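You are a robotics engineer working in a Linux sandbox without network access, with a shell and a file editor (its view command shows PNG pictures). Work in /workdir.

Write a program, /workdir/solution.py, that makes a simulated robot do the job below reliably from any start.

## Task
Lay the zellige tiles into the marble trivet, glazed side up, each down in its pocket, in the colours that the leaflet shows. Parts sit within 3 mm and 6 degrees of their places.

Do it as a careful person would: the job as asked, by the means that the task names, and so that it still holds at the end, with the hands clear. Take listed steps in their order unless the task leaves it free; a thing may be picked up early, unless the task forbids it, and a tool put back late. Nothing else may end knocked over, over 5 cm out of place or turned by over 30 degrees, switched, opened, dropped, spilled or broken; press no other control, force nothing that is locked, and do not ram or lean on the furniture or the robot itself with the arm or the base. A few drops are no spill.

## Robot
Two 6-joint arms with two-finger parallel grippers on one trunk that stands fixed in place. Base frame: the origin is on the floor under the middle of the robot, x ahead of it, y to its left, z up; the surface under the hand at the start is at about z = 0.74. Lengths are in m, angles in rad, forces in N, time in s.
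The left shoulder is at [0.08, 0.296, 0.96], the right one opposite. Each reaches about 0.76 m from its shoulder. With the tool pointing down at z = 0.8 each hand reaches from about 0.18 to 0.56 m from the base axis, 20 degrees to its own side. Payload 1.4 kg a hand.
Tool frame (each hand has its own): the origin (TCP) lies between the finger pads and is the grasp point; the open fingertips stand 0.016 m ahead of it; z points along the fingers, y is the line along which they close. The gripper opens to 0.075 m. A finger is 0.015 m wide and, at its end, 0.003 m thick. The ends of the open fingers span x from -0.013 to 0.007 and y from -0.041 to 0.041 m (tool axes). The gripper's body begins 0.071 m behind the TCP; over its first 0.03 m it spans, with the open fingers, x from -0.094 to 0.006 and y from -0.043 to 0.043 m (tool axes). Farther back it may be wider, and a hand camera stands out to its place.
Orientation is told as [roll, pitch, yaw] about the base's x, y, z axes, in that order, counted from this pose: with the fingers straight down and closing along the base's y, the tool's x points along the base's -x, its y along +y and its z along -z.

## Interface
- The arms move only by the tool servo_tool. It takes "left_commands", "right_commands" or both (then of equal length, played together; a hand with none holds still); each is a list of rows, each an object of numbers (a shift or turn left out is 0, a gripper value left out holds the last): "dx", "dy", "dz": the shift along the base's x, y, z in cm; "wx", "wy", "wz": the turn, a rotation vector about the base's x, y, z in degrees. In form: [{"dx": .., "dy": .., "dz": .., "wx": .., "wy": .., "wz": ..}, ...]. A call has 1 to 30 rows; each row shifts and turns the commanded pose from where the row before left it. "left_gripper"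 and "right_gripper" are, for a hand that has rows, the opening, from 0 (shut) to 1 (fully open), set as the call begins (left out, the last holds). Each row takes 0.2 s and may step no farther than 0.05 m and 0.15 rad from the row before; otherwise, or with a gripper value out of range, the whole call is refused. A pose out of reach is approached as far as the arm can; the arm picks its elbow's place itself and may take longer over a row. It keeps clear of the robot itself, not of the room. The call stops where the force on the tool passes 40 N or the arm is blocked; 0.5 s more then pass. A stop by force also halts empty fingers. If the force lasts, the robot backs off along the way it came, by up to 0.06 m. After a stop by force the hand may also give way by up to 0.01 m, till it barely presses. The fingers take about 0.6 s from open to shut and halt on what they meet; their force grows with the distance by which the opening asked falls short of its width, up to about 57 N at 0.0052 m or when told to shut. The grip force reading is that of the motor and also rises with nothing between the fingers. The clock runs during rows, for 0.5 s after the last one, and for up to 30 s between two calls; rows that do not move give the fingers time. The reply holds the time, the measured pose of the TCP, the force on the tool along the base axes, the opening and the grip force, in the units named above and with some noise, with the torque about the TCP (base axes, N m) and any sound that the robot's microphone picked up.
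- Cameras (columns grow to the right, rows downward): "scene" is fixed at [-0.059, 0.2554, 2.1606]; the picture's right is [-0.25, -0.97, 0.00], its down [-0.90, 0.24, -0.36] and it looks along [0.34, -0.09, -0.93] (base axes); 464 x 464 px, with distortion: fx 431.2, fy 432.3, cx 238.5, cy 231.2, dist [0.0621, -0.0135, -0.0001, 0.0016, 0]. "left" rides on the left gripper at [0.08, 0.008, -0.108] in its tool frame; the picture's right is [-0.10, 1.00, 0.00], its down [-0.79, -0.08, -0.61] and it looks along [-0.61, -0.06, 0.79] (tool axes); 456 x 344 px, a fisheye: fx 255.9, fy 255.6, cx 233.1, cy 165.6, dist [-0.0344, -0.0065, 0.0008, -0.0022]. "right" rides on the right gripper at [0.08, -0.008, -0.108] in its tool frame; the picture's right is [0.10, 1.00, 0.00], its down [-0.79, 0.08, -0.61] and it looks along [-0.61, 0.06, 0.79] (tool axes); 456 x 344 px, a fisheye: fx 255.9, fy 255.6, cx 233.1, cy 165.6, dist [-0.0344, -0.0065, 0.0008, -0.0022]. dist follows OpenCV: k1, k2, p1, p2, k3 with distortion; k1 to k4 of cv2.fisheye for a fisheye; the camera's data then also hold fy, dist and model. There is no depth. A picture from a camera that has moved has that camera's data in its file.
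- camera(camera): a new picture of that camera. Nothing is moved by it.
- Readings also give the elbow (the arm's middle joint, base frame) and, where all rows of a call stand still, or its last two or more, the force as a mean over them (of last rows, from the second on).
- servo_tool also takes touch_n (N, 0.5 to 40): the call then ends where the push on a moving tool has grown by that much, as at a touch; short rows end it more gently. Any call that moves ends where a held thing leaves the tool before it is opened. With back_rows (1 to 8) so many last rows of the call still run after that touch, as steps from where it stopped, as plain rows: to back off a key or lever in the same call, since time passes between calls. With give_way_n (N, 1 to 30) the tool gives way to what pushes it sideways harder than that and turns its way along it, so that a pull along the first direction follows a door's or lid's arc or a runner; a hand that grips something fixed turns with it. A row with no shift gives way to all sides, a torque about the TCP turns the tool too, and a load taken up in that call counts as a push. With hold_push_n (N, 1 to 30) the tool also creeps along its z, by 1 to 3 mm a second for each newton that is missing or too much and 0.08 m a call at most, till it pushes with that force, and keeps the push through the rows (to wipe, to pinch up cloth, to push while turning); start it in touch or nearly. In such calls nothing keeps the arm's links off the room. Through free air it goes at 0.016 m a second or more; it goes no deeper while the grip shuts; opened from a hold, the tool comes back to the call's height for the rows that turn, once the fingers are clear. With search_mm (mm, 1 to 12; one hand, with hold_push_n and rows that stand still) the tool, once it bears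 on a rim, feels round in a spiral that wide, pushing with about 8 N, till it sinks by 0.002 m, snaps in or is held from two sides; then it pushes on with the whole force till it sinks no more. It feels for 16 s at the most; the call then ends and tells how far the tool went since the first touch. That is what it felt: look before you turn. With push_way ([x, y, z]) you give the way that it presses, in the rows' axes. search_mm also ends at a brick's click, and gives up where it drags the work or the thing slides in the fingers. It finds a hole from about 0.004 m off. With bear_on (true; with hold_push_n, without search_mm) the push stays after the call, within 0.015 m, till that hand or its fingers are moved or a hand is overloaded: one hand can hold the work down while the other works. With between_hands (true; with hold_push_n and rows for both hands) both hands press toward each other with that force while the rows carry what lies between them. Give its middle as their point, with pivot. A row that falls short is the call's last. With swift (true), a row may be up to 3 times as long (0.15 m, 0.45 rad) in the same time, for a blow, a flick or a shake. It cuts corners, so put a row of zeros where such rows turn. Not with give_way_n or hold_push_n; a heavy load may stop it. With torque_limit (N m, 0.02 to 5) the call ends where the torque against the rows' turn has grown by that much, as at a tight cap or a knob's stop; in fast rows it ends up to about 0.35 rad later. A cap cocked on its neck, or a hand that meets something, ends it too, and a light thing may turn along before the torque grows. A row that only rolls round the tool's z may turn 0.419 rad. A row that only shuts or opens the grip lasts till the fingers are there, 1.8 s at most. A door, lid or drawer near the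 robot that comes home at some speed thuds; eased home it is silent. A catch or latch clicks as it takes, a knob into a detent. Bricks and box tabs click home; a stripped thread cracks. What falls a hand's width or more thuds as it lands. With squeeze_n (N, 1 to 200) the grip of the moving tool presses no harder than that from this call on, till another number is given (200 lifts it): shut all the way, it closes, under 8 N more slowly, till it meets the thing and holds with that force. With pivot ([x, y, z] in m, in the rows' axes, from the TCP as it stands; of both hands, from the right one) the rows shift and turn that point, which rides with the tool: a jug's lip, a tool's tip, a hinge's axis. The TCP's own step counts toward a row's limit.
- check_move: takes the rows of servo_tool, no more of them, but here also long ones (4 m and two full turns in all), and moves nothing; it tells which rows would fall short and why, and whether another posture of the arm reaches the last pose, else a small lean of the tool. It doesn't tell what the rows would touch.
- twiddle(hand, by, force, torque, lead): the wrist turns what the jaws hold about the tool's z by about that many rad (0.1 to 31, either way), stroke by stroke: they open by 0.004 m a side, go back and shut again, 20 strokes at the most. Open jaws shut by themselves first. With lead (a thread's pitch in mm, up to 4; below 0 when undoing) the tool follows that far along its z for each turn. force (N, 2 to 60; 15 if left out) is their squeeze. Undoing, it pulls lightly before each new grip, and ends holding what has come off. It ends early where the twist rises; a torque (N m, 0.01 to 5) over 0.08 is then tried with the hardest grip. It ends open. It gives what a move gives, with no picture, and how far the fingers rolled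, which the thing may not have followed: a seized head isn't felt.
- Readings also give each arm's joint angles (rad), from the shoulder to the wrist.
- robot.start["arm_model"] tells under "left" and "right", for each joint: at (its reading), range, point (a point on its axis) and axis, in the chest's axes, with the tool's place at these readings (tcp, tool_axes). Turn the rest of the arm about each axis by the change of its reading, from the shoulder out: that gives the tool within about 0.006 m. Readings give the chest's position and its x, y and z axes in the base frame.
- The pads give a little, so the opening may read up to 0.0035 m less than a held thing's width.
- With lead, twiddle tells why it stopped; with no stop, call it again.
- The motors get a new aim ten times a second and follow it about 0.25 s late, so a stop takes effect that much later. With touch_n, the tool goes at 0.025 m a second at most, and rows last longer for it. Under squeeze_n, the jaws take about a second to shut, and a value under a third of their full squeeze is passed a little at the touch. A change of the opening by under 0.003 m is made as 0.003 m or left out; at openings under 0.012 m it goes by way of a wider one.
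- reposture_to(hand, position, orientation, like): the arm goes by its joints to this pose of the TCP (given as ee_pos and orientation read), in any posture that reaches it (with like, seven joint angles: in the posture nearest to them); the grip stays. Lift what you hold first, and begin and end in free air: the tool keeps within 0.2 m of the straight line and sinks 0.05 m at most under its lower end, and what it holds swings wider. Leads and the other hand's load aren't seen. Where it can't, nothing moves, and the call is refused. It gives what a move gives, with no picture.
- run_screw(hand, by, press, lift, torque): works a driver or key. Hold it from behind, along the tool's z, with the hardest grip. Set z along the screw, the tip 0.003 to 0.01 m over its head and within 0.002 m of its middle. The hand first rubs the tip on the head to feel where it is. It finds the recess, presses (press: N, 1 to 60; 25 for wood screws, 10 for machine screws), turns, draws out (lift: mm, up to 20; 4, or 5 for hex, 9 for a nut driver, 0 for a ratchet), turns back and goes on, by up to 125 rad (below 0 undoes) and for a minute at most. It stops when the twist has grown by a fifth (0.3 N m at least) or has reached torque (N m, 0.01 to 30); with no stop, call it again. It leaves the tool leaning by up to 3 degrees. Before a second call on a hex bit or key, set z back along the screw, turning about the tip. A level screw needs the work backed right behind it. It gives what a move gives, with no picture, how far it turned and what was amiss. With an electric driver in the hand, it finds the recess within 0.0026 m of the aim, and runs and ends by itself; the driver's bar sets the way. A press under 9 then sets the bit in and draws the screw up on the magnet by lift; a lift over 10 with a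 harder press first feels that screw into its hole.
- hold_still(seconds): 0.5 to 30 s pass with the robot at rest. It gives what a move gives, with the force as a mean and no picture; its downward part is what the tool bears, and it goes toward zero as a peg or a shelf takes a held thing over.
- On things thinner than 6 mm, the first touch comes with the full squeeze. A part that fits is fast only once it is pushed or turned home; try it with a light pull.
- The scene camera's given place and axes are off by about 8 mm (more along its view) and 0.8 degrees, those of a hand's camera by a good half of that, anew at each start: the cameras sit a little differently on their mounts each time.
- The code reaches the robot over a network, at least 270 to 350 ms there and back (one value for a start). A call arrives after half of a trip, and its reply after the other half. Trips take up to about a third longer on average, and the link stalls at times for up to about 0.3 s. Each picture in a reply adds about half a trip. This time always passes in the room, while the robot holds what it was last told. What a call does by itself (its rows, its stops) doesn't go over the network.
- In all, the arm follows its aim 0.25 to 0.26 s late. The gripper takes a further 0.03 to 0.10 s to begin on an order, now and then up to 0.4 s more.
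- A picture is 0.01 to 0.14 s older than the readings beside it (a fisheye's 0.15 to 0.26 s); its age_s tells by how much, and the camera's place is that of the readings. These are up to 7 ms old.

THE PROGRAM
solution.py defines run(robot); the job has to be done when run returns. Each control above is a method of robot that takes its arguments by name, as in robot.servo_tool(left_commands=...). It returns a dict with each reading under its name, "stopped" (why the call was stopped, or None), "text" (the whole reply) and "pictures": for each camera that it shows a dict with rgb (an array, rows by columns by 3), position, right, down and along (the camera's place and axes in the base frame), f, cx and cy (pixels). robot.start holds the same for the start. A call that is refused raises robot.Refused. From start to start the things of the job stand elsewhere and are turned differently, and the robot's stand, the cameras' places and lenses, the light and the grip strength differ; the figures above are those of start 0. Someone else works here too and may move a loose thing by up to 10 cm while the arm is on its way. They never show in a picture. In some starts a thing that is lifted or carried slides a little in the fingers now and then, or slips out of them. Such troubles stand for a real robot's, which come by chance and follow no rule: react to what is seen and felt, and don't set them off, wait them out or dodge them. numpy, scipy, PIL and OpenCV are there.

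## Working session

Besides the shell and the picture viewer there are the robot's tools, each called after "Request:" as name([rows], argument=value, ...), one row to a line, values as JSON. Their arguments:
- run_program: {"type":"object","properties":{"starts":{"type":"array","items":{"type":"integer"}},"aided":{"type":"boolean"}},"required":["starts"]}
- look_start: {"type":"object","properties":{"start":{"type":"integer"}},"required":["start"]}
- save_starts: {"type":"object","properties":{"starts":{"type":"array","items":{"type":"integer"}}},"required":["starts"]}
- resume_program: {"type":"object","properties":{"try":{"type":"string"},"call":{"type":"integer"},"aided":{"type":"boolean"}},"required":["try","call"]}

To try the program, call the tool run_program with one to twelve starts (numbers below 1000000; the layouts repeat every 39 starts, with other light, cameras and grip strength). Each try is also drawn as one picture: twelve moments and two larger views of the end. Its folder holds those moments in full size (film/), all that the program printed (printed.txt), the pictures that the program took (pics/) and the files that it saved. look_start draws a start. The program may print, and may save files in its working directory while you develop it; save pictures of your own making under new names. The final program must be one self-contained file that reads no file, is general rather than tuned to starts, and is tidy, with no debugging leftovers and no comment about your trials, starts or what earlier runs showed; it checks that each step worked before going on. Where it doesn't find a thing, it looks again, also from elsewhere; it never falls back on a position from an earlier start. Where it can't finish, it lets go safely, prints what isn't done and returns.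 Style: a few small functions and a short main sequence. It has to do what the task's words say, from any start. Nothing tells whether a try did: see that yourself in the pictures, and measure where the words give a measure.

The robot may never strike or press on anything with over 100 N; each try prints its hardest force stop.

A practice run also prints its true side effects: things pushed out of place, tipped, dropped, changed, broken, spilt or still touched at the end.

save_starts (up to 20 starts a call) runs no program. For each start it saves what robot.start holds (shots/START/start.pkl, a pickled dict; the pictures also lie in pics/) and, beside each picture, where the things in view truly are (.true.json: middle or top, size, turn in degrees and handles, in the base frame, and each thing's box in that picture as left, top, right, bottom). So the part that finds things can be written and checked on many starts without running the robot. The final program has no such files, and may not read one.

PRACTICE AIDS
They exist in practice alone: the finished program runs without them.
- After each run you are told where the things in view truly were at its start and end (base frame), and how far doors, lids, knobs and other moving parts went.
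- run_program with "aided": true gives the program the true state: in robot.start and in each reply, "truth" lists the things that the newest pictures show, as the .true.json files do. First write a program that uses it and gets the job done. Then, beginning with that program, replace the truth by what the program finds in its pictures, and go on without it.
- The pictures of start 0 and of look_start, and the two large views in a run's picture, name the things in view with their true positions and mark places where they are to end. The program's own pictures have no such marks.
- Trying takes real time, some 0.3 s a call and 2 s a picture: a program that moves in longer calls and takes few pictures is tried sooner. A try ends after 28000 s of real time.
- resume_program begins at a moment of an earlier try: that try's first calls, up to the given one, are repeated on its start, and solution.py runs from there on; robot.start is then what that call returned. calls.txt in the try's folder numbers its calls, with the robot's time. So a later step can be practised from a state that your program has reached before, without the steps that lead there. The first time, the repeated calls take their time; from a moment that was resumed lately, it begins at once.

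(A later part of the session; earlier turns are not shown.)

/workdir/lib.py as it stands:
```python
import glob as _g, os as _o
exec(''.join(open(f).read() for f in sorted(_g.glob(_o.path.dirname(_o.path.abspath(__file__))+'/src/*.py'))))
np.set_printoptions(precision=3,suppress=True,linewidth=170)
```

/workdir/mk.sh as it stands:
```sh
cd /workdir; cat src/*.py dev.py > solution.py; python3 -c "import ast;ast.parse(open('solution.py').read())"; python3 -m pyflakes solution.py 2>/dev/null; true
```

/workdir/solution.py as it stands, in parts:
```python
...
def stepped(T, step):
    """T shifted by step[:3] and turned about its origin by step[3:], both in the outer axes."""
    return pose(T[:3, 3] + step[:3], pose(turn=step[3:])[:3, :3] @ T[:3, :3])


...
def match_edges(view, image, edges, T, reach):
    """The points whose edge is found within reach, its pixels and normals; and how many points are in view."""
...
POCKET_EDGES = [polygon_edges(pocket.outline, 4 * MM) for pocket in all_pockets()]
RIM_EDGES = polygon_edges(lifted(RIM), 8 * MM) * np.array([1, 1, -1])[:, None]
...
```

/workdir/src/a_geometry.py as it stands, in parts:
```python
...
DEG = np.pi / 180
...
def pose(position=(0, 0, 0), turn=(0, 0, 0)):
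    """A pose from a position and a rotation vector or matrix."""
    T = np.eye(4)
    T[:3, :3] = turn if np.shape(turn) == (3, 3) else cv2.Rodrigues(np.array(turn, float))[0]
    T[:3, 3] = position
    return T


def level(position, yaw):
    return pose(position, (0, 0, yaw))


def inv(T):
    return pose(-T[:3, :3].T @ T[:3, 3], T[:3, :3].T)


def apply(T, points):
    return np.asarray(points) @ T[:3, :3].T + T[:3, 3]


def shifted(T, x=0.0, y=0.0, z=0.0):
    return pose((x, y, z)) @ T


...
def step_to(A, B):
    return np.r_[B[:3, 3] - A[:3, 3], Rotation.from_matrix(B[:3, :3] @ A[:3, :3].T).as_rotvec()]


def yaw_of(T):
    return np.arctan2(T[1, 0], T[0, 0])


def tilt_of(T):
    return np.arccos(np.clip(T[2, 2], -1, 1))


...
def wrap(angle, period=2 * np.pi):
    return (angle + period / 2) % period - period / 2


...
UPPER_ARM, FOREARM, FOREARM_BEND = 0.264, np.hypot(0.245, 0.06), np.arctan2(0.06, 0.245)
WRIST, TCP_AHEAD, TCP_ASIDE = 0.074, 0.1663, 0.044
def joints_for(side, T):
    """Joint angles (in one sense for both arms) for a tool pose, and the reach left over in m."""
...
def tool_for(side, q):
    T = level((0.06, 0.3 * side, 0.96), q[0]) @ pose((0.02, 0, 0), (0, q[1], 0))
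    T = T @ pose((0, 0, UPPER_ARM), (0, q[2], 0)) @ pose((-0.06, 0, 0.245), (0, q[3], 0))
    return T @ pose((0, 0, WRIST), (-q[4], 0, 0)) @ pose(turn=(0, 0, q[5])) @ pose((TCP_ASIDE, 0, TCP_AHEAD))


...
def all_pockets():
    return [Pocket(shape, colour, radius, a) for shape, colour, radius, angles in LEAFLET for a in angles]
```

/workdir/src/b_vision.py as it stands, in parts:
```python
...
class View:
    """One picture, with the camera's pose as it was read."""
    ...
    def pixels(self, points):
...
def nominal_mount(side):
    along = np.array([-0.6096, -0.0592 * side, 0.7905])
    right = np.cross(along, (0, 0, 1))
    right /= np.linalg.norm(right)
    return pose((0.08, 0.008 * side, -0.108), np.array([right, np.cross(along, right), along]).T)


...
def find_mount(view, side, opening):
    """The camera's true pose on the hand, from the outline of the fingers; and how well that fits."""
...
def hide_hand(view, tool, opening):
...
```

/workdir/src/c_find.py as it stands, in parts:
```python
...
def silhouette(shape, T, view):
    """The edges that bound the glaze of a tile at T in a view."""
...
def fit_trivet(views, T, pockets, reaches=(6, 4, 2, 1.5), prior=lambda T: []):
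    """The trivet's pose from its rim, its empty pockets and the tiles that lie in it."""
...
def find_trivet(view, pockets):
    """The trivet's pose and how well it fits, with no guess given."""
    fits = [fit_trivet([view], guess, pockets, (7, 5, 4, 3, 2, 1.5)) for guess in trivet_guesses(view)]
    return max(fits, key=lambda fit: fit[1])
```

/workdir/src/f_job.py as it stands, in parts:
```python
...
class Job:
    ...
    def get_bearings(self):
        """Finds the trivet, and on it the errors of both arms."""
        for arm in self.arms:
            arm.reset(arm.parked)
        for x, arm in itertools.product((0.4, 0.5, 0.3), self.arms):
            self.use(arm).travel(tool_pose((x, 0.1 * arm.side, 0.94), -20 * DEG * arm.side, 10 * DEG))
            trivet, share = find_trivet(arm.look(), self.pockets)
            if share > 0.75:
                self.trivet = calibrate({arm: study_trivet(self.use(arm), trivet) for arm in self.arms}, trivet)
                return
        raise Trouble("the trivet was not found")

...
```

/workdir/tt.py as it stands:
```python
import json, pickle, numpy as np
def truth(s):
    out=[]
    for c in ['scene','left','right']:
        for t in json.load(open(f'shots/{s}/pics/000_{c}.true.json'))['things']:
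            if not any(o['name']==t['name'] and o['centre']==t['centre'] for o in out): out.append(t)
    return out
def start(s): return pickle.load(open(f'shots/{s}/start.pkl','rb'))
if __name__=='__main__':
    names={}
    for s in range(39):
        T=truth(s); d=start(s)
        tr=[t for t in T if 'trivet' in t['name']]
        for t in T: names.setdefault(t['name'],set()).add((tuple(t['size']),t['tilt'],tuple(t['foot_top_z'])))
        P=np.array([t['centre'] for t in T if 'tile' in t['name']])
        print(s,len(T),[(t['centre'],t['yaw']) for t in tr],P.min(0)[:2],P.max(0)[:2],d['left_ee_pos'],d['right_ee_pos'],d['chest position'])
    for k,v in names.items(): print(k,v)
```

```bash
cd /workdir && sed -i 's/itertools.product((0.4, 0.5, 0.3), self.arms)/itertools.product((0.38, 0.45, 0.3), self.arms)/' src/f_job.py && sh mk.sh
```

```text
(no output)
```

Request:
run_program(starts=[2,10], aided=true)

```text
start 2: the program crashed; ended at 4537 s after 1764 calls; force stops 1, the hardest at 41 N; side effects: none; picture: runs/014_start2/film.png
truly, at the start (base frame, m): marble trivet middle [0.51, 0.03, 0.75], turned -78.0 degrees; large star tile middle [0.274, 0.407, 0.748], turned 2.0 degrees; petal tile middle [0.397, 0.5, 0.756], turned -93.0 degrees; diamond tile middle [0.397, 0.4, 0.756], turned -90.0 degrees; petal tile middle [0.533, 0.5, 0.756], turned -90.0 degrees; diamond tile middle [0.533, -0.34, 0.756], turned -87.0 degrees; petal tile middle [0.37, 0.311, 0.756], turned -133.0 degrees; diamond tile middle [0.465, -0.24, 0.756], turned -87.0 degrees; petal tile middle [0.505, 0.313, 0.756], turned -17.0 degrees; diamond tile middle [0.465, 0.5, 0.756], turned -87.0 degrees; petal tile middle [0.465, -0.34, 0.756],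 turned -93.0 degrees; diamond tile middle [0.465, -0.44, 0.756], turned -90.0 degrees; petal tile middle [0.533, -0.24, 0.756], turned -90.0 degrees; diamond tile middle [0.463, 0.382, 0.756], turned -40.0 degrees; petal tile middle [0.312, -0.237, 0.748], turned -107.0 degrees; diamond tile middle [0.533, 0.4, 0.756], turned -87.0 degrees
truly, at the end (base frame, m): marble trivet middle [0.473, 0.029, 0.75], turned -80.0 degrees; large star tile middle [0.472, 0.034, 0.768], turned -79.0 degrees; petal tile middle [0.398, 0.5, 0.756], turned -93.0 degrees; diamond tile middle [0.571, 0.046, 0.761], turned -170.0 degrees; petal tile middle [0.534, 0.5, 0.756], turned -90.0 degrees; diamond tile middle [0.417, -0.053, 0.761], turned -126.0 degrees; petal tile middle [0.505, -0.019, 0.766], turned 123.0 degrees; diamond tile middle [0.491, -0.068, 0.761], turned -79.0 degrees; petal tile middle [0.536, 0.015, 0.761], turned -12.0 degrees; diamond tile middle [0.529, 0.11, 0.761], turned -124.0 degrees; petal tile middle [0.466, -0.341, 0.756], turned -93.0 degrees; diamond tile middle [0.373, 0.01, 0.764], turned 9.0 degrees; petal tile middle [0.533, -0.24, 0.756], turned -90.0 degrees; diamond tile middle [0.391, 0.085, 0.761], turned -36.0 degrees; petal tile middle [0.312, -0.237, 0.748], turned -107.0 degrees; diamond tile middle [0.455, 0.127, 0.76], turned -79.0 degrees
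tile can be brought to the yellow diamond at 90 degrees
Looking again: no tile can be brought to the yellow diamond at 90 degrees
Looking again: no tile can be brought to the yellow diamond at 90 degrees
Looking again: no tile can be brought to the yellow diamond at 90 degrees
Looking again: no tile can be brought to the yellow diamond at 90 degrees
Looking again: no tile can be brought to the yellow diamond at 90 degrees
Looking again: no tile can be brought to the yellow diamond at 90 degrees
Looking again: no tile can be brought to the yellow diamond at 90 degrees
Looking again: no tile can be brought to the yellow diamond at 90 degrees
Looking again: the red small star is not where it was
Looking again: the red small star is not where it was
Looking again: no tile can be brought to the red small star at 0 degrees
Looking again: no tile can be brought to the red small star at 0 degrees
Looking again: no tile can be brought to the red small star at 0 degrees
Looking again: no tile can be brought to the red small star at 0 degrees
Looking again: no tile can be brought to the red small star at 0 degrees
Traceback (most recent call last):
  File "solution.py", line 996, in fill
    self.next_move(todo)
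    ~~~~~~~~~~~~~~^^^^^^
  File "solution.py", line 967, in next_move
    raise Trouble(f"no tile can be brought to the {pocket.name}")
<run_path>.Trouble: no tile can be brought to the red small star at 0 degrees

During handling of the above exception, another exception occurred:

Traceback (most recent call last):
  File "solution.py", line 1072, in run
    try: _run(Counted(robot))
         ~~~~^^^^^^^^^^^^^^^^
  File "solution.py", line 1008, in run
    job.fill(job.pockets)
    ~~~~~~~~^^^^^^^^^^^^^
  File "solution.py", line 999, in fill
    self.survey()
    ~~~~~~~~~~~^^
  File "solution.py", line 1025, in g
    r = f(*a, **k)
  File "solution.py", line 844, in survey
    self.use(arm).travel(tool_pose((x, y * arm.side, z), 0, lean * DEG), rest=5, opening=14 * MM)
    ~~~~~~~~~~~~~~~~~~~~^^^^^^^^^^^^^^^^^^^^^^^^^^^^^^^^^^^^^^^^^^^^^^^^^^^^^^^^^^^^^^^^^^^^^^^^^
  File "solution.py", line 586, in travel
    raise Trouble(f"the {self.name} hand did not get where it was sent")
<run_path>.Trouble: the right hand did not get where it was sent

start 10: the program crashed; ended at 3064 s after 1163 calls; force stops 0; side effects: none; picture: runs/014_start10/film.png
truly, at the start (base frame, m): marble trivet middle [0.56, -0.02, 0.75], turned -78.0 degrees; large star tile middle [0.515, 0.35, 0.756], turned -93.0 degrees; petal tile middle [0.426, 0.46, 0.756], turned 152.0 degrees; diamond tile middle [0.393, 0.346, 0.753], turned 1.0 degrees; petal tile middle [0.583, 0.45, 0.756], turned -90.0 degrees; diamond tile middle [0.583, -0.39, 0.756], turned -87.0 degrees; petal tile middle [0.385, 0.264, 0.752], turned 178.0 degrees; diamond tile middle [0.515, -0.29, 0.756], turned -87.0 degrees; petal tile middle [0.583, 0.25, 0.756], turned -93.0 degrees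; diamond tile middle [0.515, 0.45, 0.756], turned -87.0 degrees; petal tile middle [0.515, -0.39, 0.756], turned -93.0 degrees; diamond tile middle [0.512, -0.47, 0.756], turned 158.0 degrees; petal tile middle [0.583, -0.29, 0.756], turned -90.0 degrees; diamond tile middle [0.515, 0.25, 0.756], turned -90.0 degrees; petal tile middle [0.343, -0.354, 0.748], turned 15.0 degrees; diamond tile middle [0.583, 0.35, 0.756], turned -87.0 degrees
truly, at the end (base frame, m): marble trivet middle [0.549, -0.017, 0.75], turned -74.0 degrees; large star tile middle [0.515, 0.35, 0.756], turned -93.0 degrees; petal tile middle [0.59, -0.068, 0.761], turned 129.0 degrees; diamond tile middle [0.393, 0.346, 0.753], turned 1.0 degrees; petal tile middle [0.583, 0.45, 0.756], turned -90.0 degrees; diamond tile middle [0.583, -0.39, 0.756], turned -87.0 degrees; petal tile middle [0.587, -0.069, 0.777], turned 128.0 degrees; diamond tile middle [0.515, -0.29, 0.756], turned -87.0 degrees; petal tile middle [0.583, 0.25, 0.756], turned -93.0 degrees; diamond tile middle [0.515, 0.45, 0.756], turned -87.0 degrees; petal tile middle [0.591, -0.066, 0.794], turned 127.0 degrees; diamond tile middle [0.512, -0.47, 0.756], turned 158.0 degrees; petal tile middle [0.583, -0.29, 0.756], turned -90.0 degrees; diamond tile middle [0.515, 0.25, 0.756], turned -90.0 degrees; petal tile middle [0.213, 0.408, 0.755], turned -138.0 degrees; diamond tile middle [0.583, 0.35, 0.756], turned -87.0 degrees
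tile can be brought to the blue petal at 292.5 degrees
Looking again: no tile can be brought to the blue petal at 292.5 degrees
Looking again: no tile can be brought to the blue petal at 292.5 degrees
Looking again: no tile can be brought to the blue petal at 292.5 degrees
Looking again: no tile can be brought to the blue petal at 292.5 degrees
Looking again: no tile can be brought to the green petal at 337.5 degrees
Looking again: no tile can be brought to the green petal at 337.5 degrees
Looking again: no tile can be brought to the green petal at 337.5 degrees
Looking again: no tile can be brought to the green petal at 337.5 degrees
Looking again: no tile can be brought to the green petal at 337.5 degrees
Looking again: no tile can be brought to the green petal at 337.5 degrees
Looking again: no tile can be brought to the green petal at 337.5 degrees
Looking again: no tile can be brought to the green petal at 337.5 degrees
Looking again: no tile can be brought to the green petal at 337.5 degrees
Traceback (most recent call last):
  File "solution.py", line 996, in fill
    self.next_move(todo)
    ~~~~~~~~~~~~~~^^^^^^
  File "solution.py", line 967, in next_move
    raise Trouble(f"no tile can be brought to the {pocket.name}")
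<run_path>.Trouble: no tile can be brought to the green petal at 337.5 degrees

During handling of the above exception, another exception occurred:

Traceback (most recent call last):
  File "solution.py", line 1072, in run
    try: _run(Counted(robot))
         ~~~~^^^^^^^^^^^^^^^^
  File "solution.py", line 1008, in run
    job.fill(job.pockets)
    ~~~~~~~~^^^^^^^^^^^^^
  File "solution.py", line 999, in fill
    self.survey()
    ~~~~~~~~~~~^^
  File "solution.py", line 1025, in g
    r = f(*a, **k)
  File "solution.py", line 844, in survey
    self.use(arm).travel(tool_pose((x, y * arm.side, z), 0, lean * DEG), rest=5, opening=14 * MM)
    ~~~~~~~~^^^^^
  File "solution.py", line 816, in use
    other.park()
    ~~~~~~~~~~^^
  File "solution.py", line 590, in park
    self.travel(self.parked, rest=0)
    ~~~~~~~~~~~^^^^^^^^^^^^^^^^^^^^^
  File "solution.py", line 586, in travel
    raise Trouble(f"the {self.name} hand did not get where it was sent")
<run_path>.Trouble: the right hand did not get where it was sent
```

```bash
cd /workdir; head -90 runs/014_start2/trace.txt | cut -c1-170
```

```text
bearings [509.6  39.1 760. ] y103 t0 [array([ 1.1,  0.2, -0.1,  1.7, -0.4,  2.3,  2.1,  2. , -1.1]), array([ 1.4,  0.2, -0.1, -1.5, -1.4,  3. , -2.1, -2. ,  1.3])]
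    trivet 0.83 [ 2.7 -0.8 -5.8 -0.1 -0.5  0. ]
      seen loose red large star [263.4 415.8 753.8] y3 t0 0.79
      seen loose red small star [ 372.8 -210.9  758.1] y5 t0 0.73
      seen NO red small star [ 405.5 -462.   751.7] y-2 t11 1.00
      seen NO red small star [683.1 506.5 756.9] y-6 t9 0.21
      seen NO blue petal [ 314.4 -234.5  750.5] y74 t15 0.76
      seen loose blue petal [364.6 324.4 760.1] y49 t21 0.67
      seen loose blue petal [391.1 510.  753.5] y89 t13 1.00
      seen NO blue petal [466.1 714.8 753.2] y161 t5 0.18
      seen loose blue petal [ 472.4 -337.4  759.9] y91 t19 0.80
      seen NO blue petal [558.5 675.8 756.2] y139 t14 0.25
      seen NO blue petal [602.7 705.9 756.5] y-4 t2 0.09
      seen loose green petal [502.9 325.7 761.3] y167 t9 0.66
      seen NO green petal [ 536.1 -474.   752.2] y110 t21 0.94
      seen loose green petal [530.3 512.5 757.8] y87 t10 0.81
      seen loose green petal [ 541.4 -235.6  757.8] y95 t13 0.61
      seen loose green petal [802.4 122.2 766. ] y49 t26 0.59
      seen loose yellow diamond [390.4 409.5 761.3] y88 t4 0.93
      seen loose yellow diamond [ 469.7 -235.2  755.5] y91 t14 0.77
      seen loose yellow diamond [ 473.2 -437.   758.8] y94 t0 0.81
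      seen loose yellow diamond [528.6 411.6 759.9] y95 t6 0.94
      seen loose black diamond [ 143.6 -418.2  758.6] y59 t0 0.69
      seen loose black diamond [ 401.9 -382.3  760.4] y94 t0 0.98
      seen NO black diamond [412.1  18.3 759.3] y11 t24 0.76
      seen NO black diamond [440.3  52.3 759.7] y-8 t18 0.59
      seen NO black diamond [428.1  97.1 755.2] y62 t30 0.79
      seen NO black diamond [452.8  -5.5 759.8] y29 t18 0.58
      seen loose black diamond [456.4 391.8 761. ] y142 t5 0.92
      seen loose black diamond [458.7 510.9 760.3] y91 t5 0.88
      seen NO black diamond [462.6 -51.2 754. ] y140 t30 0.82
      seen NO black diamond [458.7  52.8 754.6] y153 t21 0.59
      seen NO black diamond [468.6   3.3 757.9] y42 t20 0.60
      seen NO black diamond [477.1 189.4 759.5] y165 t18 0.68
      seen NO black diamond [479.2  87.2 759.3] y110 t14 0.57
      seen NO black diamond [489.7 141.3 755.8] y101 t22 0.83
      seen NO black diamond [507.1 -13.6 757. ] y92 t28 0.52
      seen NO black diamond [520.4  94.9 762.8] y94 t17 0.59
      seen NO black diamond [523.   38.2 751.2] y122 t13 0.47
      seen NO black diamond [523.8 109.3 758.6] y66 t22 0.52
      seen NO black diamond [537.9 -59.5 756.7] y100 t24 0.75
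      seen loose black diamond [ 538.7 -335.1  758.9] y95 t7 0.87
      seen NO black diamond [ 547.9 -116.6  757.4] y95 t24 0.71
      seen NO black diamond [570.3  28.8 760.8] y-13 t18 0.66
      seen NO black diamond [557.1 -20.9 756.8] y147 t21 0.57
      seen NO black diamond [573.1 124.5 752.4] y47 t24 0.89
      seen NO black diamond [571.9  80.1 753. ] y31 t8 0.55
      seen NO black diamond [589.2  30.7 754.6] y156 t21 0.61
      seen NO black diamond [603.3 -16.7 755.1] y148 t18 0.77
      seen NO black diamond [610.6  63.5 757.1] y11 t23 0.79
      seen NO black diamond [802.1 114.1 766.3] y52 t21 0.97
survey: loose 18 laid 0 trivet [512.3  38.2 760. ] y103 t0 call 64
    trivet 0.92 [-1.4 -0.2 -4.1  0.3 -0.1 -1.4]
slid [512.3  38.2 760. ] y103 t0 -> [473.5  38.6 760. ] y102 t0
t=239 call 84 left lean 10 red large star [263.4 415.8 753.8] y3 t0 -> red large star at 0 degrees
    pick v27 0.63 [ 3.6  0.   0.1  0.  -0.  -0.3]
    pose_in_hand v28 0.65 [ 0.3 -0.4  0.5 -0.1 -0.1 -0.1]
    trivet 1.00 [-2.7 -2.7  0.8 -0.  -0.1 -0.2]
    press [-2.6  1.8  2.6  0.3  0.3 -0.1] F [ 2.6 -0.8  9.9] w49.0
    pose_in_hand v29 0.69 [ 0.1 -0.3  0.1  0.1  0.1 -0. ]
    trivet 1.00 [-0.1 -1.   0.2 -0.  -0.1 -0.1]
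    press [-1.7  0.9  2.4  0.3  0.7 -0.1] F [-2.   0.1  5.5] w49.0
    pose_in_hand v30 0.73 [ 0.2 -0.4  0.1  0.4  0.2 -0.1]
    trivet 1.00 [ 0.  -1.6  1.   0.  -0.1 -0.1]
    press [ 0.   1.2  0.8  0.3 -0.  -0. ] F [ 0.5  0.1 12.1] w49.0
    trivet 0.96 [ 0.5 -1.   1.6 -0.  -0.1 -0.1]
    lay v31 0.65 [ 1.3  1.2  0.2 -0.2 -0.8  0.6]
t=322 call 125 left lean 20 blue petal [364.6 324.4 760.1] y49 t21 -> blue petal at 202.5 degrees
    pick v32 0.58 [ 1.1 -1.9  0.   0.1 -0.  -2.7]
    pose_in_hand v33 0.18 [ 0.2 -0.2  0.3  0.1  0.1 -0. ]
    trivet 0.94 [-0.5 -4.3  2.  -0.1 -0.1 -0.1]
    press [ 0.  -0.5  2.6  0.1 -0.1 -0. ] F [-1.6  2.4  5.9] w31.8
    pose_in_hand v34 0.14 [ 0.2 -0.3  0.3  0.2  0.1 -0. ]
    trivet 0.94 [ 1.  -1.8  1.6 -0.1 -0.   0. ]
    press [-0.5  0.2 -1.8  0.   0.4 -0.1] F [-7.   4.4  3.3] w31.8
    trivet 0.89 [ 0.7 -1.8  1.  -0.  -0.  -0. ]
    lay v35 0.58 [ 0.9  0.   0.1  1.7  0.7 -0.6]
t=393 call 159 left lean 10 blue petal [391.1 510.  753.5] y89 t13 -> blue petal at 22.5 degrees
    pick v36 0.74 [-1.5  7.8  0.1  0.1  0.   1.4]
!! TROUBLE stopped in row 2 (left hand): the force on the tool passed its limit at 41 N (the readings are from after the stop); the commanded pose is now the measured one
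    trivet 0.74 [ 0.3 -2.  -5.  -0.2 -0.2 -0.3]
      seen loose red small star [ 372.9 -210.7  757.9] y5 t0 0.80
      seen NO red small star [ 405.6 -462.2  752.6] y-1 t8 0.98
      seen loose red large star [473.7  39.6 768.5] y15 t8 0.73
      seen NO red small star [686.4 506.2 756.3] y-8 t9 0.21
      seen NO blue petal [ 314.1 -234.7  751. ] y73 t13 0.73
      seen loose blue petal [391.2 511.  754.3] y88 t12 1.00
      seen NO blue petal [449.9 718.5 754.9] y122 t15 0.22
      seen loose blue petal [ 472.9 -337.2  759.5] y92 t19 0.81
      seen loose blue petal [509.7 -14.9 768. ] y123 t12 0.81
```

```bash
cd /workdir && ls -la --time-style=full-iso runs/014_start2 runs/014_start10 | awk '{print $5,$7,$9}' | cut -c1-60 | grep -E "pkl|solution|trace"; nproc; free -g | head -2; cat > off.py <<'EOF'
from lib import *
import pickle
U=np.array([1e3]*3+[1/DEG]*3)
np.set_printoptions(precision=1,suppress=True,linewidth=200)
def load(run):
    return pickle.load(open(f'runs/{run}/log.pkl','rb'))
def mkview(d):
    v=View(d['lens'],d['white']); v.camera=d['camera']; v.reading=d['reading']; v.opening=d['opening']; hide_hand(v,d['tool'],d['opening']); v.d=d; return v
def P(T): return f"{T[:3,3]*1e3} y{yaw_of(T)/DEG:.0f} t{tilt_of(T)/DEG:.0f}"
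def crop(v,shape,Ts,size=70,k=4,img=None,gain=1):
    c=v.pixels(Ts[0][:3,3]); img=v.lens['rgb'] if img is None else img
    M=np.array([[k,0,k*(size/2-c[0])],[0,k,k*(size/2-c[1])]]); im=cv2.warpAffine(np.clip(np.float32(img)*gain,0,255).astype(np.uint8),M,(size*k,size*k),flags=cv2.INTER_CUBIC)
    if im.ndim==2: im=np.dstack([im]*3)
    for T,col in zip(Ts,[(255,255,255),(255,0,255),(0,255,255)]):
        for p in (v.pixels(apply(T,silhouette(shape,T,v)[:,0]))-c+size/2)*k: cv2.circle(im,(int(round(p[0])),int(round(p[1]))),1,col,-1)
    return im
def sheet(ims,n,f='v/a.png'):
    ims=list(ims); ims+=[ims[0]*0]*(-len(ims)%n); cv2.imwrite(f,np.vstack([np.hstack(ims[i:i+n]) for i in range(0,len(ims),n)])[...,::-1])
EOF
python3 - <<'EOF'
from off import *
for run in ('014_start2','014_start10'):
    LOG,V=load(run); pickle.dump((LOG[:60],V[:90]),open(f'runs/{run}/log.pkl','wb'))
    s=[l for l in LOG if l['kind']=='survey'][0]; W=s['trivet']; print(P(W))
    for i in s['views']:
        v=mkview(V[i]); T,sh=fit_trivet([v],W,all_pockets(),(8,6,4,2,1.5))
        m,ms=find_mount(v,v.d['side'],v.opening)
        if sh>.5: print(i,P(v.d['tool']),round(sh,2),step_to(W,T)*U)
    print([ (step_to(nominal_mount(V[i]['side']),inv(V[i]['tool'])@V[i]['camera'])*U) for i in (s['views'][0],s['views'][-1])])
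EOF
head -3 runs/014_start10/trace.txt | cut -c1-200
```

```text
212914988 10:49:54.832306473 log.pkl
51148 09:19:25.076009213 solution.py
100204 10:49:54.677279543 trace.txt
302533046 11:23:41.204380535 log.pkl
51148 09:19:25.076685142 solution.py
138267 11:23:40.966288267 trace.txt
2
               total        used        free      shared  buff/cache   available
Mem:               3           0           3           0           0           3
[512.3  38.2 760. ] y103 t0
13 [270.8 459.9 939.2] y-179 t171 0.99 [ -8.8   4.3 -11.5   1.    0.9  -0.2]
14 [417.9 462.4 901.7] y179 t180 1.0 [-5.   2.4 -8.   0.9  0.3 -0.4]
15 [549.9 462.6 890.9] y180 t162 1.0 [-0.8  2.3 -7.4  0.7 -0.1 -0.1]
16 [550.8 139.2 891.7] y179 t161 1.0 [ 0.1  2.2 -1.9  0.4 -0.2  0.2]
17 [421.5 141.2 901.8] y179 t179 1.0 [-2.8  2.  -1.6  0.2  0.2  0. ]
18 [272.5 142.  939. ] y179 t170 1.0 [-6.3  0.5 -2.2  0.3 -0.  -0.3]
19 [ 270.9 -457.8  938.7] y180 t171 0.99 [-10.   -6.6  -8.5  -0.8   0.9   0. ]
20 [ 419.5 -460.4  902.9] y-180 t179 0.98 [-7.8 -7.  -6.7 -1.   0.3  0.1]
22 [ 553.6 -138.2  891.9] y-180 t161 1.0 [-0.9 -2.9 -2.2 -0.5 -0.1 -0.2]
23 [ 422.9 -140.1  900.8] y-180 t179 1.0 [-3.9 -2.7 -2.3 -0.3  0.4  0. ]
24 [ 273.2 -139.3  938.8] y-180 t171 1.0 [-8.1 -1.1 -2.2 -0.2  0.6  0.2]
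[array([ 4.5, -0.8, -4.2, -0.1, -0.4,  0. ]), array([-0.4, -2.2, -2.6, -0.1,  0.3, -0. ])]
[561.5 -13.3 760. ] y103 t0
13 [271.4 459.  938.5] y-179 t170 0.98 [-9.6  1.8 -7.2  0.4  0.9 -0.2]
14 [418.5 461.1 900.4] y179 t179 1.0 [-5.7  0.9 -5.3  0.5  0.3 -0.4]
15 [553.2 460.6 891.8] y179 t162 1.0 [-2.8  2.  -4.5  0.4  0.1 -0.3]
16 [552.2 139.4 889. ] y179 t162 1.0 [-0.1  1.2 -1.1  0.2 -0.1  0.2]
17 [422.4 141.4 899.9] y179 t179 1.0 [-3.5  1.1 -1.5  0.2  0.3 -0. ]
18 [272.3 141.1 938.3] y180 t170 1.0 [-9.3  0.3  1.   0.6 -0.1 -0.2]
19 [ 270.6 -458.5  940.5] y180 t171 0.99 [-5.6 -3.3 -3.1 -0.   0.8 -0.1]
20 [ 418.3 -461.   901.8] y-179 t180 0.99 [-2.2 -1.2 -1.1 -0.   0.2  0.1]
21 [ 550.4 -462.9  892.8] y-179 t162 1.0 [-3.2 -4.   2.  -0.2  0.4  0.1]
22 [ 551.6 -138.1  891.5] y-179 t162 1.0 [-1.1 -1.4 -0.2 -0.1  0.1 -0.1]
23 [ 421.4 -140.6  900.6] y-180 t179 1.0 [-3.1 -1.9 -0.9 -0.   0.4 -0.1]
24 [ 270.3 -141.3  937.4] y-180 t170 1.0 [-7.5 -2.6 -0.8 -0.4  0.4 -0. ]
[array([ 0.8,  5.3, -9.2, -0. ,  0.1,  0.1]), array([ 2. , -2.8,  1.9, -0.3,  0. ,  0. ])]
bearings [559.7 -13.7 760. ] y102 t0 [array([ 1. ,  0.2,  0.2,  1.1, -0.5,  0.2,  1.6,  1.1,  1.1]), array([ 0.9, -0.1,  0.1, -1.4, -0.8,  3.4, -1.6, -1.1, -0.8])]
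    trivet 0.91 [ 1.9  0.4 -2.6  0.1 -0.4  0.1]
      seen loose red small star [ 432.9 -511.6  754.3] y22 t0 0.97
```

```bash
cd /workdir && ls -la --time-style=full-iso runs/012_*/{log.pkl,solution.py} runs/013*/{printed.txt,solution.py} | awk '{print $7,$9}' | cut -c1-8,19-70; cat > lens.py <<'EOF'
from off import *
OUT=pickle.load(open('cal.pkl','rb'))
for (s,side),d in OUT.items():
    M=[]
    for l in d['L']:
        v=View(l['pic']); v.camera=l['view'].camera; v.lens=dict(v.lens); hide_hand(v,v.camera@inv(d['mount']),l['opening'])
        T,sh=fit_trivet([v],d['W'],all_pockets(),(8,6,4,2,1.5))
        if sh<.9: continue
        m=match_edges(v,v.grey,np.concatenate(POCKET_EDGES),T,1.5); m2=match_edges(v,v.grey,RIM_EDGES,T,1.5)
        E=np.concatenate(POCKET_EDGES)
        if len(m[1])>300: M.append((v,T,np.r_[m[1][::2],m2[1]],np.r_[m[2][::2],m2[2]],np.r_[m[3][::2],m2[3]],len(m[1][::2])))
    L0=dict(M[0][0].lens)
    def res(p):
        R=[]
        for k,(v,T,X,g,n,c) in enumerate(M):
            v.lens=dict(L0,f=L0['f']*(1+p[0]),fy=L0['fy']*(1+p[0]),cx=L0['cx']+p[1]*100,cy=L0['cy']+p[2]*100,dist=np.add(L0['dist'],[p[3],0,0,0]))
            X=X.copy(); X[c:]*=1+p[4]; X[c:,2]+=p[5]*.1
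            r=((v.pixels(apply(stepped(T,p[8+6*k:14+6*k]),X))-g)*n).sum(1); r[:c]+=p[6]*100; r[c:]+=p[7]*100; R.append(r)
        return np.concatenate(R)
    p0=np.zeros(8+6*len(M)); r=least_squares(res,p0,loss='soft_l1',f_scale=.3,max_nfev=12)
    print(s,side,len(M),'rms',np.median(abs(res(p0))).round(3),np.median(abs(res(r.x))).round(3),'f%,cx,cy,k1%,rim%,rimz,bias',(r.x[:8]*100).round(2).tolist())
EOF
python3 lens.py
```

```text
08:41:59 runs/012_start1/log.pkl
08:37:44 runs/012_start1/solution.py
08:42:31 runs/012_start20/log.pkl
08:37:45 runs/012_start20/solution.py
08:42:43 runs/012_start33/log.pkl
08:37:45 runs/012_start33/solution.py
08:42:28 runs/012_start6/log.pkl
08:37:46 runs/012_start6/solution.py
09:12:00 runs/013_start3/printed.txt
08:59:59 runs/013_start3/solution.py
1 1 13 rms 0.119 0.115 f%,cx,cy,k1%,rim%,rimz,bias [-0.08, 1.89, -0.04, -0.05, -0.04, -0.09, 0.0, -0.21]
1 -1 14 rms 0.159 0.132 f%,cx,cy,k1%,rim%,rimz,bias [-0.25, 0.8, 0.91, 0.14, -0.04, -0.19, -0.11, -0.28]
6 1 14 rms 0.123 0.113 f%,cx,cy,k1%,rim%,rimz,bias [-0.09, 1.8, 0.17, -0.03, -0.27, -0.34, 0.05, -0.58]
6 -1 13 rms 0.127 0.123 f%,cx,cy,k1%,rim%,rimz,bias [-0.25, 1.87, -0.77, -0.06, -0.08, -0.25, -0.04, -0.41]
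20 1 14 rms 0.115 0.109 f%,cx,cy,k1%,rim%,rimz,bias [-0.11, 1.53, -0.11, -0.1, -0.03, -0.02, 0.02, -0.15]
20 -1 14 rms 0.123 0.121 f%,cx,cy,k1%,rim%,rimz,bias [-0.21, 1.32, 0.4, 0.02, 0.04, -0.16, 0.06, -0.15]
33 1 15 rms 0.126 0.113 f%,cx,cy,k1%,rim%,rimz,bias [0.05, 2.25, -0.01, -0.13, -0.05, -0.25, -0.05, -0.37]
33 -1 14 rms 0.126 0.113 f%,cx,cy,k1%,rim%,rimz,bias [-0.12, 1.55, -0.24, -0.1, -0.05, -0.17, 0.1, -0.26]
```

```bash
cd /workdir && cat > cal5.py <<'EOF'
from off import *
from tt import truth
D={}
for run,s in (('014_start2',2),('014_start10',10)):
    LOG,V=load(run); sv=[l for l in LOG if l['kind']=='survey'][0]; W=sv['trivet']
    t=[t for t in truth(s) if 'trivet' in t['name']][0]; W0=level(np.array(t['centre'])+(0,0,.01),t['yaw']*DEG+np.pi)
    for side in (1,-1):
        last=[d for d in V[:25] if d['side']==side][-1]; mount=inv(last['tool'])@last['camera']; obs=[]
        for i,d in enumerate(V[:25]):
            if d['side']!=side: continue
            v=mkview(d); T,sh=find_trivet(v,all_pockets()) if i<13 else fit_trivet([v],W,all_pockets(),(8,6,4,2,1.5))
            if abs(wrap(yaw_of(T)-yaw_of(W)))>2: T=T@level((0,0,0),np.pi)
            if sh>.8: obs.append((joints_for(side,d['reading'])[0],inv(v.camera)@T))
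        D[s,side]=dict(obs=obs,mount=mount,W=W0)
OUT=pickle.load(open('cal.pkl','rb'))
for (s,side),d in OUT.items():
    obs=[]
    for l in d['L']:
        v=View(l['pic']); v.camera=l['view'].camera; hide_hand(v,v.camera@inv(d['mount']),l['opening'])
        T,sh=fit_trivet([v],d['W'],all_pockets(),(8,6,4,2,1.5))
        if sh>.9 and len(match_edges(v,v.grey,np.concatenate(POCKET_EDGES),T,1.5)[1])>150: obs.append((joints_for(side,l['reading'])[0],inv(v.camera)@T))
    D[s,side]=dict(obs=obs,mount=d['mount'],W=d['W'])
pickle.dump(D,open('cal5.pkl','wb'))
print([len(d['obs']) for d in D.values()])
EOF
python3 cal5.py; cat > cal6.py <<'EOF'
from off import *
import sys
D=pickle.load(open('cal5.pkl','rb'))
G=dict(off=6,mount=6,yaw=1,scale=1,sag=4,const=3,hand=3,tilt=2,gain=6,links=3,cam=3,grav=4)
def torques(side,q):
    T1=level((0.06,0.3*side,0.96),q[0])@pose((0.02,0,0),(0,q[1],0)); T2=T1@pose((0,0,UPPER_ARM),(0,q[2],0)); T3=T2@pose((-.06,0,.245),(0,q[3],0)); T4=T3@pose((0,0,WRIST),(-q[4],0,0)); T5=T4@pose(turn=(0,0,q[5]))
    M=[(1.3,apply(T1,(0,0,.13))),(1.0,apply(T2,(-.05,0,.12))),(.45,apply(T3,(0,0,.06))),(1.0,apply(T5,(0.01,0,.07)))]
    return np.array([sum(np.cross(c-T[:3,3],(0,0,-9.8*m))@ax for m,c in M[k:]) for k,(T,ax) in enumerate([(T1,T1[:3,1]),(T2,T2[:3,1]),(T3,T3[:3,1]),(T4,-T4[:3,0])])])
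def fit(d,side,groups):
    n=sum(G[g] for g in groups); TQ=[torques(side,q) for q,T in d['obs']]
    def un(p):
        o={g:np.zeros(k) for g,k in G.items()}; i=0
        for g in groups: o[g]=p[i:i+G[g]]; i+=G[g]
        return o
    def res(p):
        o=un(p); m=stepped(d['mount'],o['mount']*[.1,.1,.1,1,1,1]+np.r_[0,0,0,o['cam']]); W=stepped(d['W'],np.r_[0,0,0,0,0,o['yaw']]); R=[]
        B=pose((.06,.3*side,.96),(*o['tilt'],0))@pose((-.06,-.3*side,-.96))
        for (q,T),tq in zip(d['obs'],TQ):
            T=T.copy(); T[:3,3]*=1+o['scale']
            P=shifted(B@tool_for(side,q+o['off']+np.r_[0,o['sag']*tq+o['grav']*np.tanh(tq/.05),0]+o['gain']*q),*o['const']*.1)
            R.append(step_to(W,P@pose(turn=o['hand'])@m@T)*U)
        return np.array(R)
    r=least_squares(lambda p:np.r_[(res(p)*[1,1,1,4,4,4]).ravel(),p*20],np.zeros(n),max_nfev=8)
    return res(r.x),un(r.x)
np.set_printoptions(precision=2)
for groups in sys.argv[1:]:
    groups=groups.split(','); F=[fit(d,side,groups) for (s,side),d in D.items()]
    print(groups,np.sqrt((np.concatenate([f[0] for f in F])**2).mean(0)).round(2))
    g=groups[-1]; A=np.array([f[1][g]*100 for f in F]); print('    L',A[::2].mean(0),A[::2].std(0),' R',A[1::2].mean(0),A[1::2].std(0))
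EOF
B=off,yaw,const; python3 cal6.py $B $B,hand $B,cam $B,hand,tilt $B,hand,sag $B,hand,grav $B,hand,gain $B,hand,scale $B,mount
```

```text
[13, 11, 13, 12, 13, 14, 15, 15, 14, 14, 15, 15]
['off', 'yaw', 'const'] [1.86 1.75 1.54 0.34 0.52 0.13]
    L [-2.63  1.29  4.27] [5.94 3.05 3.29]  R [1.85 1.43 3.51] [4.66 3.27 4.5 ]
['off', 'yaw', 'const', 'hand'] [1.61 1.33 1.1  0.34 0.39 0.14]
    L [ 0.47 -0.78  1.06] [0.17 0.29 1.15]  R [-0.09 -0.79 -3.97] [0.28 0.25 3.24]
['off', 'yaw', 'const', 'cam'] [1.61 1.35 1.17 0.33 0.39 0.14]
    L [ 0.49 -0.69  0.02] [0.18 0.24 0.61]  R [-0.07 -0.67 -1.66] [0.29 0.22 1.57]
['off', 'yaw', 'const', 'hand', 'tilt'] [1.41 1.09 0.96 0.14 0.17 0.13]
    L [ 0.29 -1.44] [0.27 0.44]  R [-0.53 -1.43] [0.51 0.72]
['off', 'yaw', 'const', 'hand', 'sag'] [0.98 1.08 0.95 0.25 0.3  0.15]
    L [0.05 0.21 0.88 2.1 ] [0.06 0.15 0.3  0.76]  R [0.14 0.65 0.58 3.93] [0.04 0.49 0.32 1.41]
['off', 'yaw', 'const', 'hand', 'grav'] [1.16 1.26 0.86 0.24 0.3  0.15]
    L [0.12 0.26 0.36 0.33] [0.16 0.46 0.08 0.1 ]  R [-0.01  0.75  0.56  0.57] [0.28 0.47 0.24 0.23]
['off', 'yaw', 'const', 'hand', 'gain'] [0.91 1.05 0.97 0.25 0.32 0.15]
    L [-0.26 -0.41 -0.82 -1.46 -1.26 -0.01] [0.32 0.64 0.48 0.3  0.44 0.14]  R [-0.12 -0.49 -1.4  -1.9  -2.35  0.07] [0.28 0.38 0.28 0.34 0.85 0.2 ]
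['off', 'yaw', 'const', 'hand', 'scale'] [1.46 1.23 1.21 0.32 0.38 0.14]
    L [0.43] [0.17]  R [0.81] [0.16]
['off', 'yaw', 'const', 'mount'] [1.17 1.29 1.07 0.33 0.39 0.14]
    L [ 0.25  0.47 -3.66  0.5  -0.8   0.07] [0.65 1.16 1.87 0.16 0.25 0.53]  R [ 0.66  1.08 -5.13 -0.09 -0.93 -0.2 ] [0.82 1.42 1.62 0.27 0.24 1.47]
```

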